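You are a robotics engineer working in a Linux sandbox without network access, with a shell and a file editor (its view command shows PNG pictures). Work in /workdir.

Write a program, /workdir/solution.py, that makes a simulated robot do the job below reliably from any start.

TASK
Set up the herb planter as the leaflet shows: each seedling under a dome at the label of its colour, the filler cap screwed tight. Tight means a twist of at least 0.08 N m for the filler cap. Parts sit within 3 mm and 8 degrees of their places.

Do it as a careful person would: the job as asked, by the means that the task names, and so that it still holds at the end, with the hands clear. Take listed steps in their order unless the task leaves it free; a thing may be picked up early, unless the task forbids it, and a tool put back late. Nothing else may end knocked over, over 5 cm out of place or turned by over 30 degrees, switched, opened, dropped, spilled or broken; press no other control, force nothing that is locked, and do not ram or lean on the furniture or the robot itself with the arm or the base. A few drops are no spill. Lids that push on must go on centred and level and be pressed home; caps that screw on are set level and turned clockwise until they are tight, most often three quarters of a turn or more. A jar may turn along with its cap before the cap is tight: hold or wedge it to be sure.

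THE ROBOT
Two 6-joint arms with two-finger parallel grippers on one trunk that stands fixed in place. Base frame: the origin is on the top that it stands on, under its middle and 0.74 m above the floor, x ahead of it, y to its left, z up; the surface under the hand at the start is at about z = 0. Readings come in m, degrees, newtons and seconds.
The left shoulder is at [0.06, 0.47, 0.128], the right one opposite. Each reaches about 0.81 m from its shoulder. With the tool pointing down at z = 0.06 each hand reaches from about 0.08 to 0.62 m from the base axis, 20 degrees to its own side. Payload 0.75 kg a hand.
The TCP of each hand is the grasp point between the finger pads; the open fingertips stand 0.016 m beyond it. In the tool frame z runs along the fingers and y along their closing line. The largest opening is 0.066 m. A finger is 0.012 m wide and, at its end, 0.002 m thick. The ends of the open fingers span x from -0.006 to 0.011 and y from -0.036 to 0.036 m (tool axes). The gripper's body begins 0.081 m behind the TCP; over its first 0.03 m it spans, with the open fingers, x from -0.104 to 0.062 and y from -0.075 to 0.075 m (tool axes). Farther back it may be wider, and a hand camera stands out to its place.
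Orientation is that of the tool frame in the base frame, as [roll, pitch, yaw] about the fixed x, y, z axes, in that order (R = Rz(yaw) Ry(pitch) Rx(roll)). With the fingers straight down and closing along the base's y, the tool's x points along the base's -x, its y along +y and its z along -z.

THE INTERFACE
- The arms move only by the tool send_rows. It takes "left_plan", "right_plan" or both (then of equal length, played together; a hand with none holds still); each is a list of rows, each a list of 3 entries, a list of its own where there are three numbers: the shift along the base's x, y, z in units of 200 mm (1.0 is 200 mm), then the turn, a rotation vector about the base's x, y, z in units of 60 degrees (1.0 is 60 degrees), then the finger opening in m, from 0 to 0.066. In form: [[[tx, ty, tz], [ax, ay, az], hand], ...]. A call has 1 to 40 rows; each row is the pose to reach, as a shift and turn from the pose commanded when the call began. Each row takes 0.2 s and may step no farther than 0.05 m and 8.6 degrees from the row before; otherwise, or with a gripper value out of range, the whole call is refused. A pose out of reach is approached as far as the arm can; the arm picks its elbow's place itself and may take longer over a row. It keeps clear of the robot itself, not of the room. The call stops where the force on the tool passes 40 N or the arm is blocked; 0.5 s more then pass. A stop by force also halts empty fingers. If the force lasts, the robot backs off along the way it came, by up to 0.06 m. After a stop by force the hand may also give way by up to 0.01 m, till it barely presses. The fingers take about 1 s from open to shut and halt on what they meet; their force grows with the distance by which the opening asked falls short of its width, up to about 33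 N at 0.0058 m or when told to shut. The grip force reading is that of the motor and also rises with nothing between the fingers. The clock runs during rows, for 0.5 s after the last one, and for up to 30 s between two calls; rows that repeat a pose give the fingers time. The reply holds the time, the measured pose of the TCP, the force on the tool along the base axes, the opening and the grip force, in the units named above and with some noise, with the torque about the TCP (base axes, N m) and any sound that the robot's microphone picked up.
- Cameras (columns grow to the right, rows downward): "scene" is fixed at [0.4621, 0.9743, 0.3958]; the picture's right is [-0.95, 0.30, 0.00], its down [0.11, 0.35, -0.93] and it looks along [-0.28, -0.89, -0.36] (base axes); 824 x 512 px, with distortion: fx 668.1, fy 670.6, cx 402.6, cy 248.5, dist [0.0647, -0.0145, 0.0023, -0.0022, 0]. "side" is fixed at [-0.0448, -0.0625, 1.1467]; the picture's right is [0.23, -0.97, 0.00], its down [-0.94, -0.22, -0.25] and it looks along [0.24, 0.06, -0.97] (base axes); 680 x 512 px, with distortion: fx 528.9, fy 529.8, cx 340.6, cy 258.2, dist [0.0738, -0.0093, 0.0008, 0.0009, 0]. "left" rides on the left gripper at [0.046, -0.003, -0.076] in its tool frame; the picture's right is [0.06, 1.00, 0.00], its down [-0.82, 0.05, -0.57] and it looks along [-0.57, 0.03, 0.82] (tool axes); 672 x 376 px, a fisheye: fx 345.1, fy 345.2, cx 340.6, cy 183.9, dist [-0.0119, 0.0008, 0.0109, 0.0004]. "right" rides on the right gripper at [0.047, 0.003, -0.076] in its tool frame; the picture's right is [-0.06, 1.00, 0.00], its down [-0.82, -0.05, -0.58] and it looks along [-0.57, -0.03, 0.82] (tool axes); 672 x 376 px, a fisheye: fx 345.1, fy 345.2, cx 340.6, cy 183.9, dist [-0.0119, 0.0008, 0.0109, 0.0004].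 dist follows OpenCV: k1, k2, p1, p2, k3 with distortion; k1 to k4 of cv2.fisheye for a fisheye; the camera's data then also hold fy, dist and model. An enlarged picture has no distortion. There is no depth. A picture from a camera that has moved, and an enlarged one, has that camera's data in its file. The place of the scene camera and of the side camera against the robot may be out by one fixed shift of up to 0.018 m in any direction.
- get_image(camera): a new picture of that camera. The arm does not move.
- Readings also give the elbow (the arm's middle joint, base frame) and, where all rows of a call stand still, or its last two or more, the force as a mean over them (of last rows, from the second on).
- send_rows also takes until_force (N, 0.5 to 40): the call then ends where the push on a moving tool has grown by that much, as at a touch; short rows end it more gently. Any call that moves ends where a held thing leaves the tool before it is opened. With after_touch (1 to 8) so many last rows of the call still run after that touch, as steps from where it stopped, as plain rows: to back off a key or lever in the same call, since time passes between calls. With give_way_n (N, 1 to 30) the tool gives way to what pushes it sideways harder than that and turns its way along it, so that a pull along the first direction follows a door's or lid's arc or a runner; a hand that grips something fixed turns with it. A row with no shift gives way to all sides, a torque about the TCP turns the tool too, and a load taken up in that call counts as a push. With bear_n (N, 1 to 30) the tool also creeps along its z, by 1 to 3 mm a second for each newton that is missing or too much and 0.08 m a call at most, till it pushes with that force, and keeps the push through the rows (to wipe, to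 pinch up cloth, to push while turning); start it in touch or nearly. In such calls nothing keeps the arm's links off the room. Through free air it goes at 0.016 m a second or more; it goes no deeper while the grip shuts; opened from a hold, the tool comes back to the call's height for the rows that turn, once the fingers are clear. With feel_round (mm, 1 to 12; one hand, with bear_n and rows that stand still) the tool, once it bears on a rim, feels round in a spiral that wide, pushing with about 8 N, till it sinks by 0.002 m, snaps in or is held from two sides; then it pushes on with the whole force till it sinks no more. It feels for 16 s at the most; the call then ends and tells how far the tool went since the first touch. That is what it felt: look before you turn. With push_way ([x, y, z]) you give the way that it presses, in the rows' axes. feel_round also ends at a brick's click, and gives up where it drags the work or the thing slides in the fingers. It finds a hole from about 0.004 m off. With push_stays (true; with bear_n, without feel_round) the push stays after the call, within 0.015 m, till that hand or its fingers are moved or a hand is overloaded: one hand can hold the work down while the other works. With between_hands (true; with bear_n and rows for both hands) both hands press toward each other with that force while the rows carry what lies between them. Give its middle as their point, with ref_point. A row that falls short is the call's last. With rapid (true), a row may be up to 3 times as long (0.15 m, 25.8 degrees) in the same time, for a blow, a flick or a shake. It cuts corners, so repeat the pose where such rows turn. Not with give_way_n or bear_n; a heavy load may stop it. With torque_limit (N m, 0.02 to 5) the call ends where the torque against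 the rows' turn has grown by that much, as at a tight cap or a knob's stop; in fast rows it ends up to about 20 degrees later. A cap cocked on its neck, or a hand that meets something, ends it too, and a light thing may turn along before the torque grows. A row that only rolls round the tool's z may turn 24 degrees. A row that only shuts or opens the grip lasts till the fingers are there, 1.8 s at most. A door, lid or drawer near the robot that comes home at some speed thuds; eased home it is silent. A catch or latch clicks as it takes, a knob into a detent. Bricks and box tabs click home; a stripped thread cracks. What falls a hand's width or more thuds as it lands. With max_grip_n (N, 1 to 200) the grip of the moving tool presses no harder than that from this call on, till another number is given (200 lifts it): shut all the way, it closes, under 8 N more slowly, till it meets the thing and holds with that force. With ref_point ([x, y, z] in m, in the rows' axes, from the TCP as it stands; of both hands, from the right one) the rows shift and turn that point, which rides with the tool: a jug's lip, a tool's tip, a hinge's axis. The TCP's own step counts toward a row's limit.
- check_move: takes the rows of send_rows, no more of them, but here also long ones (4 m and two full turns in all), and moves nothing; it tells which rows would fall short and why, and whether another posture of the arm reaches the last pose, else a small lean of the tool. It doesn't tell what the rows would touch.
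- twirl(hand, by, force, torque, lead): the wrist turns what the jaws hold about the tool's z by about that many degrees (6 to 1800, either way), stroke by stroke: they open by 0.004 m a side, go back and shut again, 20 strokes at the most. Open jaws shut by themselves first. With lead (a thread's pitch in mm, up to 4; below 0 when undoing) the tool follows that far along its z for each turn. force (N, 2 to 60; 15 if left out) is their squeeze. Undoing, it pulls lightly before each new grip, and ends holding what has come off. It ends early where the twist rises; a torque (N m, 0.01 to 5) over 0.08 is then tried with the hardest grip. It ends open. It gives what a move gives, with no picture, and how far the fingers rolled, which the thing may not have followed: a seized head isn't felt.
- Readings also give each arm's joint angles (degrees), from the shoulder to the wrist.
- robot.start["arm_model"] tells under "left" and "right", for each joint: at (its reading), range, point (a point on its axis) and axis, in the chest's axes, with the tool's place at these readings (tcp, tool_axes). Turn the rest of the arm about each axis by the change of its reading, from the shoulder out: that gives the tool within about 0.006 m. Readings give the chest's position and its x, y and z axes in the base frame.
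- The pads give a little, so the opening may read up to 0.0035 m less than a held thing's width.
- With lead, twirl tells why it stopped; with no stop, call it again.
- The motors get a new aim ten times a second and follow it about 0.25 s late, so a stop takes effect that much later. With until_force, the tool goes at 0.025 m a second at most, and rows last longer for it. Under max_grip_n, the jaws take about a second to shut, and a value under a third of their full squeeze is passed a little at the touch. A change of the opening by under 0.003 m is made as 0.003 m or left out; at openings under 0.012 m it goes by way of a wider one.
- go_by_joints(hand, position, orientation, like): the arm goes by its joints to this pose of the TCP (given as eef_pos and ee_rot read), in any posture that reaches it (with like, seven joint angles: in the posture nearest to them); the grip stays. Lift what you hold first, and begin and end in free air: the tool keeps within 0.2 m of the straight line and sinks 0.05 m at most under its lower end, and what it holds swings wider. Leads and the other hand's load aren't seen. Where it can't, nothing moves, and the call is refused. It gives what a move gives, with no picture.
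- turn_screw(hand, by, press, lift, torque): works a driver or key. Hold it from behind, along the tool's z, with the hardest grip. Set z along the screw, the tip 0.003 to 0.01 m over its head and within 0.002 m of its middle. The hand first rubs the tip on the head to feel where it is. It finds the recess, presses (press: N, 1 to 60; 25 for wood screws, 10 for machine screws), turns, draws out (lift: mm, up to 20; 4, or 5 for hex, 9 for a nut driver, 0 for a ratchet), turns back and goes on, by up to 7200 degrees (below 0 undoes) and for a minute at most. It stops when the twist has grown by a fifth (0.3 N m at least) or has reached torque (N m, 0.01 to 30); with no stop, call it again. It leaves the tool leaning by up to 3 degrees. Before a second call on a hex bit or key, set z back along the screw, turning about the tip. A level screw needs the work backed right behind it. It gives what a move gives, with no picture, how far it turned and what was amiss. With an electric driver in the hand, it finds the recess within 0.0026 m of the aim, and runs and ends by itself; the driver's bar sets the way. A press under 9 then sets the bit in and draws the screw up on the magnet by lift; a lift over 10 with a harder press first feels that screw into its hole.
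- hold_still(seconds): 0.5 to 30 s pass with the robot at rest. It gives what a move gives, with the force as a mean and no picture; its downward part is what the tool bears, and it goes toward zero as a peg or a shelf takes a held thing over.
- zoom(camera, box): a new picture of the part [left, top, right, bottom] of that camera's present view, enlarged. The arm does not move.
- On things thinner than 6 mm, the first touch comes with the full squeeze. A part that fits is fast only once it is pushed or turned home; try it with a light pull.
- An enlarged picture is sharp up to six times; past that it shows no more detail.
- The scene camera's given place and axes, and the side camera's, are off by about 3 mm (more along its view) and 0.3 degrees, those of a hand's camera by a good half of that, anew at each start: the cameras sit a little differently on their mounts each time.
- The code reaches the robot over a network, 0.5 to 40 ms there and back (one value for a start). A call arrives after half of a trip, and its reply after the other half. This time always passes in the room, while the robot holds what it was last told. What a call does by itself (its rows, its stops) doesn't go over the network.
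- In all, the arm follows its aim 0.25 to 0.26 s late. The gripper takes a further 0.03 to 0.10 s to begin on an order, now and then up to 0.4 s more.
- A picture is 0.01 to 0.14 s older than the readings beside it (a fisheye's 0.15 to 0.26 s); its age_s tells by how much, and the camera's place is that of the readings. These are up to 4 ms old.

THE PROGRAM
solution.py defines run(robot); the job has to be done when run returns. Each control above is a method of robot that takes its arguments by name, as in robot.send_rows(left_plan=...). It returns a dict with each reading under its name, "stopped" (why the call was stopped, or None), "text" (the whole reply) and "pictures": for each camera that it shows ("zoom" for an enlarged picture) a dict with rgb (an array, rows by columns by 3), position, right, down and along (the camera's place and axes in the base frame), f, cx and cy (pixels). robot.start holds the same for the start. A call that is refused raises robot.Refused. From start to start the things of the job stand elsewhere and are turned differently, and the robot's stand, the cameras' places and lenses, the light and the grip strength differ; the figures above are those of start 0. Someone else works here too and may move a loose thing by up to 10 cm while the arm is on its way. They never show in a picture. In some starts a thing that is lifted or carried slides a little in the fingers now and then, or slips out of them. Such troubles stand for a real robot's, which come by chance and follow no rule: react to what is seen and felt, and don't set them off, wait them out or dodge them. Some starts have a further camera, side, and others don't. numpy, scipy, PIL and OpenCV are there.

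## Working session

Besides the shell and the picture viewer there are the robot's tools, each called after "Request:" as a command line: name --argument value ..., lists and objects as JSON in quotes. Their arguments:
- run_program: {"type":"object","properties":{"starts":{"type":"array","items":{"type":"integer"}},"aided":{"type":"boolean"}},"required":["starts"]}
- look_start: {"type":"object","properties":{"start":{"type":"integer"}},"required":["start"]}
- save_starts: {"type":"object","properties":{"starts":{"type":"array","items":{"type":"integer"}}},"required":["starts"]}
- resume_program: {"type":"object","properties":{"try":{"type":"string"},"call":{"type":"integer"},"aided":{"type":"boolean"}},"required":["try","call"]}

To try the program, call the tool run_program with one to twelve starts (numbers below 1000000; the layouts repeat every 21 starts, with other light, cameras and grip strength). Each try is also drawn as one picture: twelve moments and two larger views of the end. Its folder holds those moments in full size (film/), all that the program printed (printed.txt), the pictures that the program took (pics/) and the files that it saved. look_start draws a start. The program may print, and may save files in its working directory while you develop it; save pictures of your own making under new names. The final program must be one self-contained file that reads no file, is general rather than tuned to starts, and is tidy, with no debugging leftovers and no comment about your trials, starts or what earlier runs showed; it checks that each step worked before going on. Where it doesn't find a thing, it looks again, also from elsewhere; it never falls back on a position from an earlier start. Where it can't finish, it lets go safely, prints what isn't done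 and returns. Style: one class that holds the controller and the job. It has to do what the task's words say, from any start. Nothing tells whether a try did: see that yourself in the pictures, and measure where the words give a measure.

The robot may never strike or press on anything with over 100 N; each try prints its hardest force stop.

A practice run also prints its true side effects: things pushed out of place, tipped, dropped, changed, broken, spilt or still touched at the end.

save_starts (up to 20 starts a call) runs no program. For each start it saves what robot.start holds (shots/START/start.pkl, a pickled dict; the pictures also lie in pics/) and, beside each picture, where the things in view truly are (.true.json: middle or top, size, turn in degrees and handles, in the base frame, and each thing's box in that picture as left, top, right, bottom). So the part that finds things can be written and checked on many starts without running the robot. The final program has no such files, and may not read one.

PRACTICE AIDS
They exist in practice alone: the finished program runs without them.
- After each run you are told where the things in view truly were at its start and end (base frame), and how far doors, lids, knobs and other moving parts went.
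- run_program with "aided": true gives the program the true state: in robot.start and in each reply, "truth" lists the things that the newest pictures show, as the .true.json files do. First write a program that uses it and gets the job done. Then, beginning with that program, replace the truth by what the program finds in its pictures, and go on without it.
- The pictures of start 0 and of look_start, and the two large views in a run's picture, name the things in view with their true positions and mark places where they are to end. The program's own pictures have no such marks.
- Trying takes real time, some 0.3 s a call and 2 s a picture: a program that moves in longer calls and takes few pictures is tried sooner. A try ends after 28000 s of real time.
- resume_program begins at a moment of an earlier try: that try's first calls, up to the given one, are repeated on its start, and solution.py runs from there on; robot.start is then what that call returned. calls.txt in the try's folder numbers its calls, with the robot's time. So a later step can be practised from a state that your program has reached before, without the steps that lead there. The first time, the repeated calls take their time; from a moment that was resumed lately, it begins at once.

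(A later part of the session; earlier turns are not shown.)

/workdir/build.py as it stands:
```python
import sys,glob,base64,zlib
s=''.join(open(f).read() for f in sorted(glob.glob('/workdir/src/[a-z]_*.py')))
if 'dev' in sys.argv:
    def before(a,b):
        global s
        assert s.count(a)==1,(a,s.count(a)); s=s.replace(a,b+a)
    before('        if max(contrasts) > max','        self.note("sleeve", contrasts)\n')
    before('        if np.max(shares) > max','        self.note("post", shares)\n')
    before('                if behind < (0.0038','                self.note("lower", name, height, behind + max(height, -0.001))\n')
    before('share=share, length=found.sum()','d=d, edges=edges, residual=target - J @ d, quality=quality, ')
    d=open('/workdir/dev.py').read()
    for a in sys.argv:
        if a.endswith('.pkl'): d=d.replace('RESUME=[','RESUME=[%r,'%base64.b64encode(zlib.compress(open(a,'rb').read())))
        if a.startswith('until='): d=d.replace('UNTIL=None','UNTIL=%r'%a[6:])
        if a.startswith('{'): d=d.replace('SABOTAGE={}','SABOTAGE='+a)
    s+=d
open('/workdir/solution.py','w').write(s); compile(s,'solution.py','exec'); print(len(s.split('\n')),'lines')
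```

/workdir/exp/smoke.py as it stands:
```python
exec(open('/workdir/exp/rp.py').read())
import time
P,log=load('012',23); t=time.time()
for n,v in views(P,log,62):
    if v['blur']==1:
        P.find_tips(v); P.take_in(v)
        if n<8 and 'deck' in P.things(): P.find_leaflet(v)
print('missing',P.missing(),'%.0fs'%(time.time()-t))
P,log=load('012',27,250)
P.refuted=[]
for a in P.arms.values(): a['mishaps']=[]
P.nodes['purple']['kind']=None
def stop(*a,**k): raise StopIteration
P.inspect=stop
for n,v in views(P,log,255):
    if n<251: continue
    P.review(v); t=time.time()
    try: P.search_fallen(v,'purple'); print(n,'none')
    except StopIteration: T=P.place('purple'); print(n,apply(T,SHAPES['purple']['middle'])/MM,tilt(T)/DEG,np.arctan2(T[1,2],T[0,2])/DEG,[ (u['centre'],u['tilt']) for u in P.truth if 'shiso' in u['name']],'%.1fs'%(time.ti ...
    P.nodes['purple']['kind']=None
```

```bash
cd /workdir && python3 build.py dev && timeout 500 python3 exp/smoke.py 2>&1 | tail -5
```

```text
2321 lines
missing ['leaflet', 'sleeve', 'post'] 23s
251 [419.85 574.17  19.65] 81.70481095033843 100.25161353905493 [([0.417, 0.578, 0.019], 82)] 3.4s
253 [419.78 573.61  19.54] 81.46900660687561 100.54068623588762 [([0.417, 0.578, 0.019], 82)] 2.4s
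255 [420.85 573.6   19.96] 82.76583945857709 99.83739055235034 [([0.417, 0.578, 0.019], 82)] 3.7s
```

```bash
cd /workdir && timeout 560 python3 exp/dry.py 3 2>&1 | tail -8
```

```text
the tank is not where it was
the sleeve cannot be found
Not done: float, deck, cap, cup 1, cup 2, cup 3, green, purple, yellow, dome 1, dome 2, dome 3, post, hood
calls 166 real 10
```

```bash
cd /workdir && cat exp/dry.py
```

```text
# dry run: a perfect robot with blank pictures, to catch coding errors
import sys,os,pickle
os.chdir('/workdir/tmp'); exec(open('/workdir/solution.py').read())
class R:
    class Refused(Exception): pass
    def __init__(s,k):
        import json,glob
        s.start=pickle.load(open(f'/workdir/shots/{k}/start.pkl','rb')); s.T={h:read_frame(s.start,h) for h in HANDS}; s.w={h:.066 for h in HANDS}
        out=[]
        for f in sorted(glob.glob(f'/workdir/shots/{k}/pics/*.true.json')):
            for t in json.load(open(f))['things']:
                if not any(u['name']==t['name'] and np.allclose(u['centre'],t['centre'],atol=.003) for u in out): out.append(t)
        s.start['truth']=out; s.M={h:inv(s.T[h])@camera_frame(s.start['pictures'][h]) for h in HANDS}
    def reply(s):
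        r=dict(stopped=None,text='',t=0,left_ft_torque=0,right_ft_torque=0,left_contact_force=0,right_contact_force=0)
        for h in HANDS: r.update({h+'_eef_pos':s.T[h][:3,3],h+'_ee_rot':Rotation.from_matrix(s.T[h][:3,:3]).as_euler('xyz',degrees=True),h+'_grip_width':s.w[h]})
        return r
    def send_rows(s,**k):
        for h in HANDS:
            if h+'_plan' in k:
                rows=k[h+'_plan']; p,Q=np.zeros(3),np.eye(3); assert len(rows)<=40
                for a,b,c in rows:
                    P,W=np.array(a)*.2,rot(np.array(b)*60*DEG); assert np.linalg.norm(P-p)<=.05 and np.linalg.norm(rotvec(W@Q.T))<=8.6*DEG; p,Q=P,W
                s.T[h]=frame(s.T[h][:3,3]+p,Q@s.T[h][:3,:3]); s.w[h]=c or D.cur
        return dict(s.reply(),stopped='torque' if 'torque_limit' in k and np.random.rand()<.3 else None)
    def twirl(s,**k): return s.reply()
    def get_image(s,camera):
        C=s.T[camera]@s.M[camera]; return dict(text='',pictures={camera:dict(s.start['pictures'][camera],position=C[:3,3],right=C[:3,0],down=C[:3,1],along=C[:3,2])})
    def zoom(s,camera,box): return dict(text='',pictures=dict(zoom=s.get_image(camera)['pictures'][camera]))
class Dry(Dev):
    def track(s,view,name,leeway=None): return True
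    def search(s,view,name):
        kind=name.split()[0]; c=[t for t in s.truth if KIND.get(t['name'])==kind.replace('stand','post')]; t=c[min(len(c)-1,int(name[-1])-1 if ' ' in name else 0)]
        s.add(name,'table',truthT(t),spread(1,1),kind)
    def find_leaflet(s,view):
        lf=pickle.load(open('/workdir/exp/leaf.pkl','rb'))[int(sys.argv[1])]; s.k=getattr(s,'k',0)+1
        if s.k>3: s.nodes['leaflet'].update(pose=frame([lf[1],lf[2],0],yaw=lf[3]),length=100)
    def read_labels(s,view): s.labels=list(HERBS)
    def find_sleeve(s,view): super().find_sleeve(view); s.add("sleeve","tank",seat(STEM_HOLE,0),spread(.1,.1),"sleeve")
    def find_post(s,view): super().find_post(view); s.search(view,'post')
    def screw_cap(s): super().screw_cap(); return True
    def leads(s,hand,q): return np.zeros(6),np.zeros(6)
    def doubt(s,a,b): return 1e-4,0.
    def learn_leads(s,*a): pass
    def close_on(s,hand,name,grip): s.cur=grip['width']; super().close_on(hand,name,grip)
D=Dry(R(int(sys.argv[1]))); D.run()
```

```bash
cd /workdir && sed -i 's/^    def read_labels(s,view): s.labels=list(HERBS)/    def proven(s,*a): return True\n&/' exp/dry.py && timeout 560 python3 exp/dry.py 3 2>&1 | tail -4
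```

```text
The planter is set up.
calls 432 real 22
```

Request:
run_program --starts '[149,154,155,156,157,158,159,160,161,162,163,164]'

```text
start 149: the program ran to its end; ended at 1245 s after 479 calls; force stops 0; side effects: none; picture: runs/039_start149/film.png
truly, at the start (base frame, m): planter tank middle [0.185, 0.01, 0.035], turned -90.0 degrees; level float middle [0.503, -0.29, 0.045], turned 100.0 degrees; planter deck middle [0.424, -0.035, 0.021], turned -80.0 degrees; planting cup middle [0.27, 0.453, 0.024], turned -95.0 degrees; basil seedling middle [0.366, 0.168, 0.04], turned -104.0 degrees; seedling dome middle [0.248, -0.188, 0.035], turned -87.0 degrees; planting cup middle [0.079, 0.306, 0.024], turned 133.0 degrees; shiso seedling middle [0.372, 0.392, 0.044], turned -50.0 degrees; seedling dome middle [0.211, -0.274, 0.035], turned -5.0 degrees; planting cup middle [0.17, 0.292, 0.024], turned -84.0 degrees; chive seedling middle [0.378, 0.317, 0.044], turned -15.0 degrees; seedling dome middle [0.147, -0.355, 0.035], turned 49.0 degrees; lamp post middle [0.33, -0.413, 0.084], turned -123.0 degrees; lamp hood middle [0.518, 0.417, 0.015], turned -88.0 degrees; filler cap middle [0.35, -0.25, 0.008], turned -124.0 degrees; post holder middle [0.33, -0.413, 0.014], turned -123.0 degrees
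truly, at the end (base frame, m): planter tank middle [0.185, 0.009, 0.035], turned -90.0 degrees; level float middle [0.224, -0.116, 0.053], turned 144.0 degrees; planter deck middle [0.185, 0.009, 0.085], turned -90.0 degrees; planting cup middle [0.172, -0.076, 0.066], turned -23.0 degrees; basil seedling middle [0.174, 0.093, 0.086], turned -135.0 degrees; seedling dome middle [0.173, 0.008, 0.116], turned -73.0 degrees; planting cup middle [0.173, 0.008, 0.066], turned 177.0 degrees; shiso seedling middle [0.173, 0.008, 0.086], turned -111.0 degrees; seedling dome middle [0.173, 0.095, 0.116], turned 175.0 degrees; planting cup middle [0.173, 0.094, 0.066], turned -99.0 degrees; chive seedling middle [0.174, -0.077, 0.086], turned 73.0 degrees; seedling dome middle [0.173, -0.077, 0.116], turned 64.0 degrees; lamp post middle [0.227, 0.008, 0.159], turned 90.0 degrees; lamp hood middle [0.195, 0.009, 0.228], turned -90.0 degrees; filler cap middle [0.226, 0.134, 0.086], turned -109.0 degrees; post holder middle [0.33, -0.414, 0.014], turned -123.0 degrees
The planter is set up.
calls 479 real 1210

start 154: the program ran to its end; ended at 1299 s after 503 calls; force stops 0; side effects: none; picture: runs/039_start154/film.png
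truly, at the start (base frame, m): planter tank middle [0.189, -0.105, 0.035], turned -80.0 degrees; level float middle [0.337, -0.444, 0.045], turned -82.0 degrees; planter deck middle [0.426, -0.158, 0.021], turned -88.0 degrees; planting cup middle [0.286, 0.144, 0.024], turned -95.0 degrees; basil seedling middle [0.361, 0.046, 0.04], turned -32.0 degrees; seedling dome middle [0.175, -0.339, 0.035], turned -55.0 degrees; planting cup middle [0.216, 0.367, 0.024], turned -15.0 degrees; shiso seedling middle [0.258, 0.268, 0.04], turned 15.0 degrees; seedling dome middle [0.242, -0.45, 0.035], turned -2.0 degrees; planting cup middle [0.465, 0.041, 0.024], turned -92.0 degrees; chive seedling middle [0.149, 0.225, 0.04], turned -68.0 degrees; seedling dome middle [0.206, -0.591, 0.035], turned 162.0 degrees; lamp post middle [0.352, -0.51, 0.084], turned -87.0 degrees; lamp hood middle [0.55, 0.276, 0.015], turned 8.0 degrees; filler cap middle [0.401, -0.378, 0.008], turned 6.0 degrees; seedling holder middle [0.36, 0.224, 0.012], turned -90.0 degrees
truly, at the end (base frame, m): planter tank middle [0.189, -0.105, 0.035], turned -80.0 degrees; level float middle [0.249, -0.22, 0.053], turned -11.0 degrees; planter deck middle [0.189, -0.105, 0.085], turned -80.0 degrees; planting cup middle [0.177, -0.108, 0.066], turned 1.0 degrees; basil seedling middle [0.163, -0.023, 0.086], turned -51.0 degrees; seedling dome middle [0.163, -0.022, 0.116], turned -30.0 degrees; planting cup middle [0.162, -0.023, 0.066], turned -65.0 degrees; shiso seedling middle [0.177, -0.108, 0.086], turned -170.0 degrees; seedling dome middle [0.178, -0.107, 0.116], turned 68.0 degrees; planting cup middle [0.192, -0.19, 0.066], turned 100.0 degrees; chive seedling middle [0.193, -0.19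, 0.086], turned -12.0 degrees; seedling dome middle [0.192, -0.19, 0.116], turned -97.0 degrees; lamp post middle [0.23, -0.098, 0.159], turned -80.0 degrees; lamp hood middle [0.2, -0.103, 0.227], turned -80.0 degrees; filler cap middle [0.207, 0.026, 0.086], turned -118.0 degrees; post holder middle [0.353, -0.51, 0.014], turned -87.0 degrees
the cup 2 is not where it was
The planter is set up.
calls 503 real 1278

start 155: the program ran to its end; ended at 1121 s after 440 calls; force stops 0; side effects: none; picture: runs/039_start155/film.png
truly, at the start (base frame, m): planter tank middle [0.193, 0.01, 0.035], turned -71.0 degrees; level float middle [0.326, -0.294, 0.045], turned -144.0 degrees; planter deck middle [0.417, 0.016, 0.021], turned -93.0 degrees; planting cup middle [0.14, 0.237, 0.024], turned 118.0 degrees; basil seedling middle [0.376, 0.266, 0.044], turned -92.0 degrees; seedling dome middle [0.233, -0.239, 0.035], turned -84.0 degrees; planting cup middle [0.166, 0.332, 0.024], turned 19.0 degrees; shiso seedling middle [0.326, 0.501, 0.04], turned 160.0 degrees; seedling dome middle [0.043, -0.292, 0.035], turned 76.0 degrees; planting cup middle [0.273, 0.241, 0.024], turned -115.0 degrees; chive seedling middle [0.378, 0.341, 0.044], turned -22.0 degrees; seedling dome middle [0.366, -0.43, 0.035], turned 169.0 degrees; lamp post middle [0.463, -0.343, 0.084], turned -73.0 degrees; lamp hood middle [0.562, 0.316, 0.015], turned -168.0 degrees; filler cap middle [0.394, -0.23, 0.008], turned -59.0 degrees; seedling holder middle [0.378, 0.341, 0.012], turned -92.0 degrees
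truly, at the end (base frame, m): planter tank middle [0.192, 0.01, 0.035], turned -71.0 degrees; level float middle [0.269, -0.095, 0.053], turned -111.0 degrees; planter deck middle [0.192, 0.01, 0.085], turned -71.0 degrees; planting cup middle [0.18, 0.006, 0.066], turned 77.0 degrees; basil seedling middle [0.152, 0.087, 0.086], turned -158.0 degrees; seedling dome middle [0.151, 0.088, 0.116], turned 144.0 degrees; planting cup middle [0.209, -0.074, 0.066], turned -143.0 degrees; shiso seedling middle [0.18, 0.005, 0.086], turned 89.0 degrees; seedling dome middle [0.181, 0.006, 0.116], turned 50.0 degrees; planting cup middle [0.152, 0.088, 0.066], turned -142.0 degrees; chive seedling middle [0.209, -0.074, 0.086], turned 135.0 degrees; seedling dome middle [0.209, -0.073, 0.116], turned -127.0 degrees; lamp post middle [0.231, 0.025, 0.159], turned 109.0 degrees; lamp hood middle [0.201, 0.015, 0.228], turned -71.0 degrees; filler cap middle [0.189, 0.143, 0.086], turned 12.0 degrees; seedling holder middle [0.378, 0.341, 0.012], turned -92.0 degrees
The planter is set up.
calls 440 real 1144

start 156: the program ran to its end; ended at 1657 s after 602 calls; force stops 0; side effects: none; picture: runs/039_start156/film.png
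truly, at the start (base frame, m): planter tank middle [0.241, -0.072, 0.035], turned -101.0 degrees; level float middle [0.362, -0.439, 0.045], turned 142.0 degrees; planter deck middle [0.422, -0.158, 0.021], turned -91.0 degrees; planting cup middle [0.192, 0.223, 0.024], turned -145.0 degrees; basil seedling middle [0.475, 0.084, 0.04], turned -54.0 degrees; seedling dome middle [0.108, -0.305, 0.035], turned -176.0 degrees; planting cup middle [0.271, 0.401, 0.024], turned 74.0 degrees; shiso seedling middle [0.34, 0.3, 0.044], turned -62.0 degrees; seedling dome middle [0.292, -0.345, 0.035], turned -149.0 degrees; planting cup middle [0.081, 0.32, 0.024], turned -164.0 degrees; chive seedling middle [0.33, 0.225, 0.044], turned -27.0 degrees; seedling dome middle [0.245, -0.491, 0.035], turned -10.0 degrees; lamp post middle [0.459, -0.473, 0.084], turned -70.0 degrees; lamp hood middle [0.469, 0.283, 0.015], turned 90.0 degrees; filler cap middle [0.413, -0.367, 0.008], turned -116.0 degrees; seedling holder middle [0.33, 0.225, 0.012], turned -97.0 degrees
truly, at the end (base frame, m): planter tank middle [0.242, -0.073, 0.035], turned -101.0 degrees; level float middle [0.255, -0.202, 0.053], turned 175.0 degrees; planter deck middle [0.241, -0.072, 0.085], turned -101.0 degrees; planting cup middle [0.229, -0.07, 0.066], turned 51.0 degrees; basil seedling middle [0.248, 0.012, 0.086], turned -7.0 degrees; seedling dome middle [0.212, -0.153, 0.116], turned 127.0 degrees; planting cup middle [0.247, 0.014, 0.066], turned 17.0 degrees; shiso seedling middle [0.228, -0.068, 0.086], turned 90.0 degrees; seedling dome middle [0.247, 0.014, 0.116], turned 95.0 degrees; planting cup middle [0.212, -0.153, 0.066], turned 48.0 degrees; chive seedling middle [0.211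, -0.153, 0.086], turned 139.0 degrees; seedling dome middle [0.229, -0.07, 0.116], turned 49.0 degrees; lamp post middle [0.282, -0.08, 0.159], turned -101.0 degrees; lamp hood middle [0.252, -0.074, 0.228], turned -101.0 degrees; filler cap middle [0.306, 0.043, 0.086], turned -98.0 degrees; post holder middle [0.458, -0.473, 0.014], turned -70.0 degrees
the right arm was stopped: stopped in row 7 (right hand): the held thing left the tool; the commanded pose is now the measured one
the dome 2 is not where it was
the right arm was stopped: out of reach
no way to bring the dome 2 to its place
the hood is not where it was
The planter is set up.
calls 602 real 1748

start 157: the program ran to its end; ended at 1337 s after 511 calls; force stops 0; side effects: none; picture: runs/039_start157/film.png
truly, at the start (base frame, m): planter tank middle [0.271, -0.09, 0.035], turned -91.0 degrees; level float middle [0.357, -0.327, 0.045], turned 176.0 degrees; planter deck middle [0.446, -0.114, 0.021], turned -94.0 degrees; planting cup middle [0.145, 0.073, 0.024], turned 155.0 degrees; basil seedling middle [0.36, 0.149, 0.044], turned -90.0 degrees; seedling dome middle [0.279, -0.304, 0.035], turned -94.0 degrees; planting cup middle [0.274, 0.156, 0.024], turned 2.0 degrees; shiso seedling middle [0.409, 0.377, 0.04], turned -85.0 degrees; seedling dome middle [0.132, -0.269, 0.035], turned -113.0 degrees; planting cup middle [0.075, 0.228, 0.024], turned -93.0 degrees; chive seedling middle [0.27, 0.26, 0.04], turned -151.0 degrees; seedling dome middle [0.249, -0.408, 0.035], turned 13.0 degrees; lamp post middle [0.48, -0.474, 0.084], turned -101.0 degrees; lamp hood middle [0.471, 0.218, 0.015], turned 91.0 degrees; filler cap middle [0.373, -0.395, 0.008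], turned 16.0 degrees; seedling holder middle [0.36, 0.224, 0.012], turned -90.0 degrees
truly, at the end (base frame, m): planter tank middle [0.271, -0.09, 0.035], turned -91.0 degrees; level float middle [0.307, -0.215, 0.053], turned -171.0 degrees; planter deck middle [0.271, -0.089, 0.085], turned -91.0 degrees; planting cup middle [0.257, -0.173, 0.066], turned -103.0 degrees; basil seedling middle [0.26, -0.006, 0.086], turned -106.0 degrees; seedling dome middle [0.261, -0.003, 0.116], turned 174.0 degrees; planting cup middle [0.258, -0.09, 0.066], turned 165.0 degrees; shiso seedling middle [0.258, -0.091, 0.086], turned 62.0 degrees; seedling dome middle [0.257, -0.172, 0.116], turned -130.0 degrees; planting cup middle [0.26, -0.004, 0.066], turned -65.0 degrees; chive seedling middle [0.258, -0.172, 0.086], turned 163.0 degrees; seedling dome middle [0.258, -0.09, 0.116], turned 56.0 degrees; lamp post middle [0.313, -0.09, 0.159], turned -91.0 degrees; lamp hood middle [0.281, -0.09, 0.228], turned -91.0 degrees; filler cap middle [0.314, 0.036, 0.086], turned 165.0 degrees; post holder middle [0.48, -0.474, 0.014], turned -101.0 degrees
the cap is not where it was
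The planter is set up.
calls 511 real 1259

start 158: the program ran to its end; ended at 1245 s after 487 calls; force stops 0; side effects: none; picture: runs/039_start158/film.png
truly, at the start (base frame, m): planter tank middle [0.286, 0.014, 0.035], turned -90.0 degrees; level float middle [0.075, -0.279, 0.045], turned 97.0 degrees; planter deck middle [0.445, -0.017, 0.021], turned -95.0 degrees; planting cup middle [0.166, 0.128, 0.024], turned -27.0 degrees; basil seedling middle [0.294, 0.235, 0.04], turned 9.0 degrees; seedling dome middle [0.108, -0.202, 0.035], turned 68.0 degrees; planting cup middle [0.199, 0.278, 0.024], turned 40.0 degrees; shiso seedling middle [0.372, 0.502, 0.04], turned -58.0 degrees; seedling dome middle [0.26, -0.214, 0.035], turned 88.0 degrees; planting cup middle [0.213, 0.484, 0.024], turned -156.0 degrees; chive seedling middle [0.378, 0.315, 0.044], turned -22.0 degrees; seedling dome middle [0.279, -0.422, 0.035], turned 175.0 degrees; lamp post middle [0.486, -0.341, 0.084], turned -90.0 degrees; lamp hood middle [0.488, 0.372, 0.015], turned -93.0 degrees; filler cap middle [0.285, -0.298, 0.008], turned 148.0 degrees; seedling holder middle [0.378, 0.315, 0.012], turned -92.0 degrees
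truly, at the end (base frame, m): planter tank middle [0.286, 0.014, 0.035], turned -90.0 degrees; level float middle [0.326, -0.11, 0.053], turned 68.0 degrees; planter deck middle [0.286, 0.014, 0.085], turned -90.0 degrees; planting cup middle [0.275, -0.071, 0.066], turned 154.0 degrees; basil seedling middle [0.275, 0.098, 0.086], turned -6.0 degrees; seedling dome middle [0.276, 0.099, 0.116], turned -111.0 degrees; planting cup middle [0.275, 0.098, 0.066], turned 40.0 degrees; shiso seedling middle [0.275, 0.012, 0.086], turned -118.0 degrees; seedling dome middle [0.274, 0.013, 0.116], turned -106.0 degrees; planting cup middle [0.274, 0.014, 0.066], turned -157.0 degrees; chive seedling middle [0.275, -0.071, 0.086], turned 99.0 degrees; seedling dome middle [0.275, -0.071, 0.116], turned -140.0 degrees; lamp post middle [0.328, 0.014, 0.159], turned 90.0 degrees; lamp hood middle [0.297, 0.015, 0.227], turned -90.0 degrees; filler cap middle [0.327, 0.14, 0.086], turned 163.0 degrees; seedling holder middle [0.378, 0.315, 0.012], turned -92.0 degrees
the deck is not where it was
The planter is set up.
calls 487 real 1192

start 159: the program ran to its end; ended at 1664 s after 641 calls; force stops 0; side effects: none; picture: runs/039_start159/film.png
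truly, at the start (base frame, m): planter tank middle [0.232, -0.067, 0.035], turned 93.0 degrees; level float middle [0.328, -0.253, 0.045], turned 31.0 degrees; planter deck middle [0.402, -0.055, 0.021], turned 90.0 degrees; planting cup middle [0.054, 0.187, 0.024], turned 149.0 degrees; basil seedling middle [0.376, 0.176, 0.044], turned -90.0 degrees; seedling dome middle [0.219, -0.286, 0.035], turned -27.0 degrees; planting cup middle [0.075, 0.087, 0.024], turned 28.0 degrees; shiso seedling middle [0.169, 0.361, 0.04], turned -115.0 degrees; seedling dome middle [0.317, -0.331, 0.035], turned -155.0 degrees; planting cup middle [0.153, 0.219, 0.024], turned 69.0 degrees; chive seedling middle [0.376, 0.251, 0.044], turned -20.0 degrees; seedling dome middle [0.236, -0.434, 0.035], turned 168.0 degrees; lamp post middle [0.38, -0.491, 0.084], turned -106.0 degrees; lamp hood middle [0.633, 0.259, 0.015], turned -96.0 degrees; filler cap middle [0.449, -0.391, 0.008], turned 89.0 degrees; seedling holder middle [0.376, 0.251, 0.012], turned -90.0 degrees
truly, at the end (base frame, m): planter tank middle [0.232, -0.067, 0.035], turned 93.0 degrees; level float middle [0.188, 0.055, 0.053], turned -147.0 degrees; planter deck middle [0.231, -0.067, 0.085], turned 93.0 degrees; planting cup middle [0.248, -0.152, 0.066], turned 78.0 degrees; basil seedling middle [0.249, -0.153, 0.086], turned 108.0 degrees; seedling dome middle [0.243, -0.066, 0.116], turned -9.0 degrees; planting cup middle [0.239, 0.018, 0.066], turned 46.0 degrees; shiso seedling middle [0.245, -0.066, 0.086], turned 66.0 degrees; seedling dome middle [0.249, -0.151, 0.116], turned -122.0 degrees; planting cup middle [0.243, -0.067, 0.066], turned -58.0 degrees; chive seedling middle [0.24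, 0.017, 0.086], turned -48.0 degrees; seedling dome middle [0.239, 0.018, 0.116], turned 21.0 degrees; lamp post middle [0.189, -0.069, 0.159], turned -87.0 degrees; lamp hood middle [0.221, -0.067, 0.228], turned 93.0 degrees; filler cap middle [0.196, -0.194, 0.086], turned -43.0 degrees; post holder middle [0.38, -0.492, 0.014], turned -106.0 degrees
the cap is not where it was
the left arm was stopped: stopped in row 9 (left hand): the held thing left the tool; the commanded pose is now the measured one
the cup 1 is not where it was
The planter is set up.
calls 641 real 1575

start 160: the program ran to its end; ended at 1400 s after 533 calls; force stops 0; side effects: none; picture: runs/039_start160/film.png
truly, at the start (base frame, m): planter tank middle [0.277, -0.091, 0.035], turned -93.0 degrees; level float middle [0.296, -0.46, 0.045], turned -129.0 degrees; planter deck middle [0.442, -0.09, 0.021], turned -91.0 degrees; planting cup middle [0.1, 0.27, 0.024], turned 133.0 degrees; basil seedling middle [0.161, 0.079, 0.04], turned -26.0 degrees; seedling dome middle [0.169, -0.337, 0.035], turned -101.0 degrees; planting cup middle [0.262, 0.186, 0.024], turned -74.0 degrees; shiso seedling middle [0.125, 0.168, 0.04], turned 165.0 degrees; seedling dome middle [0.267, -0.344, 0.035], turned 122.0 degrees; planting cup middle [0.391, 0.414, 0.024], turned 94.0 degrees; chive seedling middle [0.381, 0.218, 0.044], turned -16.0 degrees; seedling dome middle [0.195, -0.578, 0.035], turned 143.0 degrees; lamp post middle [0.415, -0.447, 0.084], turned -63.0 degrees; lamp hood middle [0.569, 0.25, 0.015], turned -2.0 degrees; filler cap middle [0.453, -0.359, 0.008], turned -141.0 degrees; seedling holder middle [0.381, 0.218, 0.012], turned -86.0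 degrees
truly, at the end (base frame, m): planter tank middle [0.277, -0.091, 0.035], turned -93.0 degrees; level float middle [0.31, -0.216, 0.053], turned -57.0 degrees; planter deck middle [0.277, -0.091, 0.085], turned -93.0 degrees; planting cup middle [0.261, -0.176, 0.066], turned -159.0 degrees; basil seedling middle [0.27, -0.006, 0.086], turned -15.0 degrees; seedling dome middle [0.265, -0.092, 0.116], turned -101.0 degrees; planting cup middle [0.265, -0.092, 0.066], turned 102.0 degrees; shiso seedling middle [0.264, -0.092, 0.086], turned 5.0 degrees; seedling dome middle [0.27, -0.004, 0.116], turned -61.0 degrees; planting cup middle [0.27, -0.005, 0.066], turned 44.0 degrees; chive seedling middle [0.262, -0.175, 0.086], turned 11.0 degrees; seedling dome middle [0.261, -0.177, 0.116], turned -130.0 degrees; lamp post middle [0.319, -0.094, 0.159], turned -93.0 degrees; lamp hood middle [0.287, -0.092, 0.228], turned -93.0 degrees; filler cap middle [0.324, 0.032, 0.086], turned -160.0 degrees; post holder middle [0.415, -0.447, 0.014], turned -63.0 degrees
The planter is set up.
calls 533 real 1347

start 161: the program ran to its end; ended at 1382 s after 538 calls; force stops 0; side effects: none; picture: runs/039_start161/film.png
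truly, at the start (base frame, m): planter tank middle [0.27, -0.086, 0.035], turned -90.0 degrees; level float middle [0.078, -0.311, 0.045], turned -124.0 degrees; planter deck middle [0.429, -0.093, 0.021], turned -87.0 degrees; planting cup middle [0.145, 0.079, 0.024], turned -175.0 degrees; basil seedling middle [0.317, 0.117, 0.04], turned 145.0 degrees; seedling dome middle [0.055, -0.157, 0.035], turned 145.0 degrees; planting cup middle [0.138, 0.197, 0.024], turned 130.0 degrees; shiso seedling middle [0.342, 0.334, 0.044], turned -49.0 degrees; seedling dome middle [0.273, -0.301, 0.035], turned 76.0 degrees; planting cup middle [0.194, 0.371, 0.024], turned 146.0 degrees; chive seedling middle [0.246, 0.216, 0.04], turned 173.0 degrees; seedling dome middle [0.283, -0.475, 0.035], turned 15.0 degrees; lamp post middle [0.456, -0.442, 0.084], turned -103.0 degrees; lamp hood middle [0.544, 0.302, 0.015], turned 36.0 degrees; filler cap middle [0.351, -0.286, 0.008], turned -41.0 degrees; seedling holder middle [0.35, 0.259, 0.012], turned -84.0 degrees
truly, at the end (base frame, m): planter tank middle [0.271, -0.087, 0.035], turned -90.0 degrees; level float middle [0.308, -0.211, 0.053], turned -169.0 degrees; planter deck middle [0.271, -0.086, 0.085], turned -91.0 degrees; planting cup middle [0.259, -0.171, 0.066], turned 17.0 degrees; basil seedling middle [0.261, -0.002, 0.086], turned 146.0 degrees; seedling dome middle [0.259, -0.086, 0.116], turned 116.0 degrees; planting cup middle [0.259, -0.086, 0.066], turned -94.0 degrees; shiso seedling middle [0.258, -0.088, 0.086], turned 119.0 degrees; seedling dome middle [0.261, -0.002, 0.116], turned -119.0 degrees; planting cup middle [0.26, -0.002, 0.066], turned 43.0 degrees; chive seedling middle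 [0.26, -0.172, 0.086], turned -37.0 degrees; seedling dome middle [0.259, -0.17, 0.116], turned 76.0 degrees; lamp post middle [0.313, -0.087, 0.159], turned 89.0 degrees; lamp hood middle [0.281, -0.087, 0.228], turned -91.0 degrees; filler cap middle [0.313, 0.04, 0.086], turned -74.0 degrees; post holder middle [0.456, -0.442, 0.014], turned -103.0 degrees
the cap is not where it was
the left arm was stopped: stopped in row 10 (left hand): the held thing left the tool; the commanded pose is now the measured one
The planter is set up.
calls 538 real 1438

start 162: the program ran to its end; ended at 1275 s after 514 calls; force stops 0; side effects: none; picture: runs/039_start162/film.png
truly, at the start (base frame, m): planter tank middle [0.265, 0.044, 0.035], turned 94.0 degrees; level float middle [0.207, -0.4, 0.045], turned 167.0 degrees; planter deck middle [0.449, -0.016, 0.021], turned -96.0 degrees; planting cup middle [0.267, 0.405, 0.024], turned -52.0 degrees; basil seedling middle [0.357, 0.272, 0.044], turned -90.0 degrees; seedling dome middle [0.151, -0.198, 0.035], turned -109.0 degrees; planting cup middle [0.375, 0.537, 0.024], turned 121.0 degrees; shiso seedling middle [0.358, 0.422, 0.044], turned -55.0 degrees; seedling dome middle [0.257, -0.31, 0.035], turned -80.0 degrees; planting cup middle [0.081, 0.301, 0.024], turned -155.0 degrees; chive seedling middle [0.262, 0.321, 0.04], turned 174.0 degrees; seedling dome middle [0.453, -0.366, 0.035], turned 1.0 degrees; lamp post middle [0.498, -0.253, 0.084], turned -89.0 degrees; lamp hood middle [0.463, 0.323, 0.015], turned -101.0 degrees; filler cap middle [0.326, -0.158, 0.008], turned 177.0 degrees; seedling holder middle [0.358, 0.347, 0.012], turned -90.0 degrees
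truly, at the end (base frame, m): planter tank middle [0.265, 0.044, 0.035], turned 94.0 degrees; level float middle [0.219, 0.166, 0.053], turned 67.0 degrees; planter deck middle [0.266, 0.043, 0.085], turned 94.0 degrees; planting cup middle [0.278, 0.044, 0.066], turned -78.0 degrees; basil seedling middle [0.284, -0.042, 0.086], turned 93.0 degrees; seedling dome middle [0.272, 0.13, 0.116], turned 29.0 degrees; planting cup middle [0.284, -0.041, 0.066], turned 64.0 degrees; shiso seedling middle [0.278, 0.045, 0.086], turned -100.0 degrees; seedling dome middle [0.278, 0.045, 0.116], turned 163.0 degrees; planting cup middle [0.273, 0.129, 0.066], turned -121.0 degrees; chive seedling middle [0.273, 0.128, 0.086], turned 163.0 degrees; seedling dome middle [0.284, -0.041, 0.116], turned 53.0 degrees; lamp post middle [0.224, 0.041, 0.159], turned -86.0 degrees; lamp hood middle [0.255, 0.043, 0.227], turned 94.0 degrees; filler cap middle [0.233, -0.085, 0.086], turned -15.0 degrees; seedling holder middle [0.358, 0.347, 0.012], turned -90.0 degrees
the tank is not where it was
the left arm was stopped: stopped in row 6 (left hand): the held thing left the tool; the commanded pose is now the measured one
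The planter is set up.
calls 514 real 1229

start 163: the program ran to its end; ended at 1222 s after 483 calls; force stops 0; side effects: none; picture: runs/039_start163/film.png
truly, at the start (base frame, m): planter tank middle [0.226, -0.092, 0.035], turned -99.0 degrees; level float middle [0.38, -0.319, 0.045], turned -91.0 degrees; planter deck middle [0.404, -0.066, 0.021], turned -91.0 degrees; planting cup middle [0.077, 0.139, 0.024], turned -36.0 degrees; basil seedling middle [0.363, 0.161, 0.044], turned -92.0 degrees; seedling dome middle [0.219, -0.303, 0.035], turned -90.0 degrees; planting cup middle [0.271, 0.159, 0.024], turned -7.0 degrees; shiso seedling middle [0.184, 0.286, 0.04], turned -133.0 degrees; seedling dome middle [0.299, -0.395, 0.035], turned -91.0 degrees; planting cup middle [0.208, 0.388, 0.024], turned -83.0 degrees; chive seedling middle [0.365, 0.236, 0.044], turned -22.0 degrees; seedling dome middle [0.217, -0.438, 0.035], turned 70.0 degrees; lamp post middle [0.416, -0.468, 0.084], turned -102.0 degrees; lamp hood middle [0.515, 0.259, 0.015], turned -90.0 degrees; filler cap middle [0.435, -0.343, 0.008], turned -133.0 degrees; seedling holder middle [0.365, 0.236, 0.012], turned -92.0 degrees
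truly, at the end (base frame, m): planter tank middle [0.227, -0.093, 0.035], turned -99.0 degrees; level float middle [0.246, -0.222, 0.053], turned -71.0 degrees; planter deck middle [0.227, -0.094, 0.085], turned -99.0 degrees; planting cup middle [0.215, -0.092, 0.066], turned 178.0 degrees; basil seedling middle [0.229, -0.008, 0.086], turned -116.0 degrees; seedling dome middle [0.229, -0.008, 0.116], turned -70.0 degrees; planting cup middle [0.201, -0.176, 0.066], turned -72.0 degrees; shiso seedling middle [0.215, -0.092, 0.086], turned 51.0 degrees; seedling dome middle [0.201, -0.176, 0.116], turned -40.0 degrees; planting cup middle [0.229, -0.008, 0.066], turned -122.0 degrees; chive seedling middle [0.202, -0.175, 0.086], turned 14.0 degrees; seedling dome middle [0.215, -0.092, 0.116], turned 120.0 degrees; lamp post middle [0.268, -0.1, 0.159], turned -99.0 degrees; lamp hood middle [0.237, -0.095, 0.228], turned -99.0 degrees; filler cap middle [0.287, 0.024, 0.086], turned -132.0 degrees; post holder middle [0.415, -0.468, 0.014], turned -102.0 degrees
The planter is set up.
calls 483 real 1168

start 164: the program ran to its end; ended at 1489 s after 568 calls; force stops 0; side effects: hp deck is still touched; picture: runs/039_start164/film.png
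truly, at the start (base frame, m): planter tank middle [0.22, 0.012, 0.035], turned -104.0 degrees; level float middle [0.439, -0.321, 0.045], turned 82.0 degrees; planter deck middle [0.414, -0.058, 0.021], turned 95.0 degrees; planting cup middle [0.246, 0.225, 0.024], turned -74.0 degrees; basil seedling middle [0.36, 0.249, 0.044], turned -90.0 degrees; seedling dome middle [0.283, -0.231, 0.035], turned -91.0 degrees; planting cup middle [0.153, 0.23, 0.024], turned 154.0 degrees; shiso seedling middle [0.302, 0.476, 0.04], turned 12.0 degrees; seedling dome middle [0.215, -0.31, 0.035], turned -174.0 degrees; planting cup middle [0.209, 0.405, 0.024], turned 3.0 degrees; chive seedling middle [0.279, 0.319, 0.04], turned 136.0 degrees; seedling dome middle [0.281, -0.48, 0.035], turned 112.0 degrees; lamp post middle [0.376, -0.42, 0.084], turned -91.0 degrees; lamp hood middle [0.459, 0.379, 0.015], turned 89.0 degrees; filler cap middle [0.367, -0.266, 0.008], turned -57.0 degrees; seedling holder middle [0.36, 0.324, 0.012], turned -90.0 degrees
truly, at the end (base frame, m): planter tank middle [0.22, 0.012, 0.035], turned -104.0 degrees; level float middle [0.227, -0.118, 0.053], turned 126.0 degrees; planter deck middle [0.241, -0.373, 0.074], turned -175.0 degrees; planting cup middle [0.237, -0.368, 0.052], turned -128.0 degrees; basil seedling middle [0.323, -0.351, 0.048], turned 170.0 degrees; seedling dome middle [0.247, -0.347, 0.095], turned 85.0 degrees; planting cup middle [0.171, -0.33, 0.026], turned -20.0 degrees; shiso seedling middle [0.241, -0.358, 0.068], turned -128.0 degrees; seedling dome middle [0.335, -0.327, 0.072], turned -19.0 degrees; planting cup middle [0.319, -0.361, 0.031], turned -37.0 degrees; chive seedling middle [0.158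, -0.265, 0.018], turned -171.0 degrees; seedling dome middle [0.267, -0.193, 0.029], turned -3.0 degrees; lamp post middle [0.285, -0.45, 0.08], turned -179.0 degrees; lamp hood middle [0.459, 0.379, 0.015], turned 89.0 degrees; filler cap middle [0.371, -0.398, 0.06], turned -105.0 degrees; post holder middle [0.376, -0.421, 0.014], turned -91.0 degrees
the cup 1 is not where it was
the post does not go home
the tank is not where it was
the tank cannot be found
Not done: post, hood
calls 568 real 1952
```

```bash
cd /workdir; cat show.sh; ls runs/039_start164 | head -20; grep -n "post" runs/039_start164/*.txt | head -60 | cut -c1-220
```

```text
#!/bin/bash
# show.sh RUN START from to [grep]
awk -v a=$3 -v b=$4 '$1>=a && $1<=b' runs/$1_start$2/dev.txt | grep -E "${5:-.}" | sed -E 's/\[ +/[/g; s/ +/ /g' | cut -c1-${W:-170}
calls.txt
dev.txt
film
film.png
log.pkl
pics
printed.txt
solution.py
state_0045.pkl
state_0116.pkl
state_0143.pkl
state_0220.pkl
state_0246.pkl
state_0270.pkl
state_0293.pkl
state_0314.pkl
state_0337.pkl
state_0360.pkl
state_0383.pkl
state_0405.pkl
runs/039_start164/dev.txt:130:  45   155   157 MISSING ['sleeve', 'purple', 'dome 3', 'post']
runs/039_start164/dev.txt:252:  92   309   289 post [np.float64(0.4710430363003529), np.float64(0.8894414043464755)]
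runs/039_start164/dev.txt:253:  92   309   289     post    True sh 0.88 len 165 shown 0.86 chi  0.7 d [ 0.01  0.70  0.22] [ 0.10  0.08  0.31] 
runs/039_start164/dev.txt:380: 147   430   403     post    True sh 1.00 len  14 shown 0.10 chi  0.5 d [ 0.07 -0.30 -0.00] [ 0.00  0.01 -0.03] 
runs/039_start164/dev.txt:945: 408  1058  1002     post    True sh 0.96 len  39 shown 0.28 chi  0.3 d [ 0.23  0.06 -0.01] [ 0.05 -0.12  0.06] 
runs/039_start164/dev.txt:987: 428  1095  1039 STATE before post 428
runs/039_start164/dev.txt:988: 428  1095  1039 PLAN post right lean -15 w 12 z 137 cost 1.3 None
runs/039_start164/dev.txt:991: 431  1108  1046     post    True sh 0.97 len  84 shown 0.43 chi  0.7 d [-0.43 -0.23  0.30] [-0.06 -0.05 -0.15] 
runs/039_start164/dev.txt:996: 434  1112  1050     post    True sh 0.96 len  97 shown 0.51 chi  1.6 d [-0.01 -0.83  0.55] [-0.14 -0.04  0.03] 
runs/039_start164/dev.txt:1007: 441  1132  1068     post    True sh 0.93 len 107 shown 0.55 chi  0.8 d [-1.20 -0.16 -0.51] [ 0.04  0.67  0.43] 
runs/039_start164/dev.txt:1013: 443  1134  1071     post    True sh 0.92 len 108 shown 0.57 chi  4.2 d [-0.28 -0.46 -0.35] [ 0.02  0.17  0.28] 
runs/039_start164/dev.txt:1014: 443  1134  1071 doubt deck post 1.14
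runs/039_start164/dev.txt:1023: 446  1148  1084     post    True sh 0.79 len  37 shown 0.37 chi 139.7 d [ 6.19 13.10 -1.12] [ 5.11 -1.45 -3.67] 
runs/039_start164/dev.txt:1027: 447  1148  1087     post    True sh 0.83 len  69 shown 0.45 chi 28.7 d [-2.03 -7.82  9.66] [-3.71  0.16 -6.90] 
runs/039_start164/dev.txt:1028: 447  1148  1087 doubt deck post 0.91
runs/039_start164/dev.txt:1037: 450  1165  1111     post    True sh 0.82 len  90 shown 0.86 chi  5.1 d [-0.47 -2.07  2.24] [-0.57 -0.34  3.35] 
runs/039_start164/dev.txt:1042: 451  1165  1115     post    True sh 0.78 len  57 shown 0.34 chi 13.1 d [-1.54 -1.99  1.25] [-0.11  0.00  4.48] 
runs/039_start164/dev.txt:1043: 451  1165  1115 doubt deck post 0.57
runs/039_start164/dev.txt:1044: 451  1165  1115 doubt deck post 0.57
runs/039_start164/dev.txt:1051: 457  1175  1132 OVER post deck [ 0.80  0.94 29.73 -0.00 -0.00 -0.16]  | 
runs/039_start164/dev.txt:1053: 458  1176  1134 lower post 0.0217 0.0230
runs/039_start164/dev.txt:1055: 459  1178  1137 lower post 0.0135 0.0168
runs/039_start164/dev.txt:1057: 460  1180  1139 lower post 0.0052 0.0125
runs/039_start164/dev.txt:1058: 460  1180  1139 WIGGLE post 0.9000
runs/039_start164/dev.txt:1059: 461  1185  1148 lower post 0.0052 0.0125
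runs/039_start164/dev.txt:1060: 461  1185  1148 WIGGLE post 1.8000
runs/039_start164/dev.txt:1061: 462  1190  1158 lower post 0.0052 0.0121
runs/039_start164/dev.txt:1063: 463  1192  1162 TROUBLE the post does not go home
runs/039_start164/dev.txt:1078: 469  1211  1196     post    True sh 0.72 len  92 shown 0.62 chi  2.6 d [ 0.39  1.43  1.79] [ 0.34 -0.09 -1.59] 
runs/039_start164/dev.txt:1094: 473  1217  1211     post    True sh 0.69 len  82 shown 0.57 chi 15.8 d [ 3.69  1.31 -0.67] [ 0.56 -1.69  0.69] 
runs/039_start164/dev.txt:1095: 473  1217  1211 doubt deck post 3.71
runs/039_start164/dev.txt:1110: 475  1226  1231     post    True sh 0.94 len 108 shown 0.88 chi  5.7 d [-1.61 -5.44 -3.10] [-0.62 -0.12  1.79] 
runs/039_start164/dev.txt:1208: 543  1429  1776 FAILED post [ 41.50 -47.15 118.66] [-176.32   -4.33   25.86] None
runs/039_start164/dev.txt:1213: 547  1443  1810     post    True sh 0.65 len  76 shown 0.58 chi  8.4 d [ 3.02  1.72  0.80] [ 0.48 -1.65 -0.34] 
runs/039_start164/dev.txt:1219: 551  1448  1825     post    True sh 0.90 len  96 shown 0.50 chi 1012.6 d [ -3.68   1.10 -12.33] [ 0.15  1.30  2.89] 
runs/039_start164/dev.txt:1220: 551  1448  1825 doubt table post 6.12
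runs/039_start164/dev.txt:1224: 554  1460  1858     post    True sh 0.67 len  24 shown 0.80 chi  0.2 d [ 0.91 -0.10  0.21] [-0.02 -0.20 -0.01] 
runs/039_start164/dev.txt:1227: 555  1460  1860     post    False sh 0.55 len  32 shown 0.31 chi 291.2 d [-16.44  -1.94   1.55] [-0.77  6.65 -0.67] 
runs/039_start164/dev.txt:1233: 560  1467  1884 OVER post table [-0.37  0.11  1.68 -0.08  0.21  0.01]  | 
runs/039_start164/dev.txt:1235: 561  1469  1889 lower post -0.0030 0.0007
runs/039_start164/dev.txt:1241: 565  1474  1906     post    True sh 0.99 len  85 shown 0.42 chi  2.6 d [ 0.07  0.65  1.33] [-0.10 -0.11  0.74] 
runs/039_start164/dev.txt:1250: 568  1489  1952   = post    table   [ 289.97 -449.63    0.05] yaw 0.6 
runs/039_start164/printed.txt:2:the post does not go home
runs/039_start164/printed.txt:5:Not done: post, hood
```

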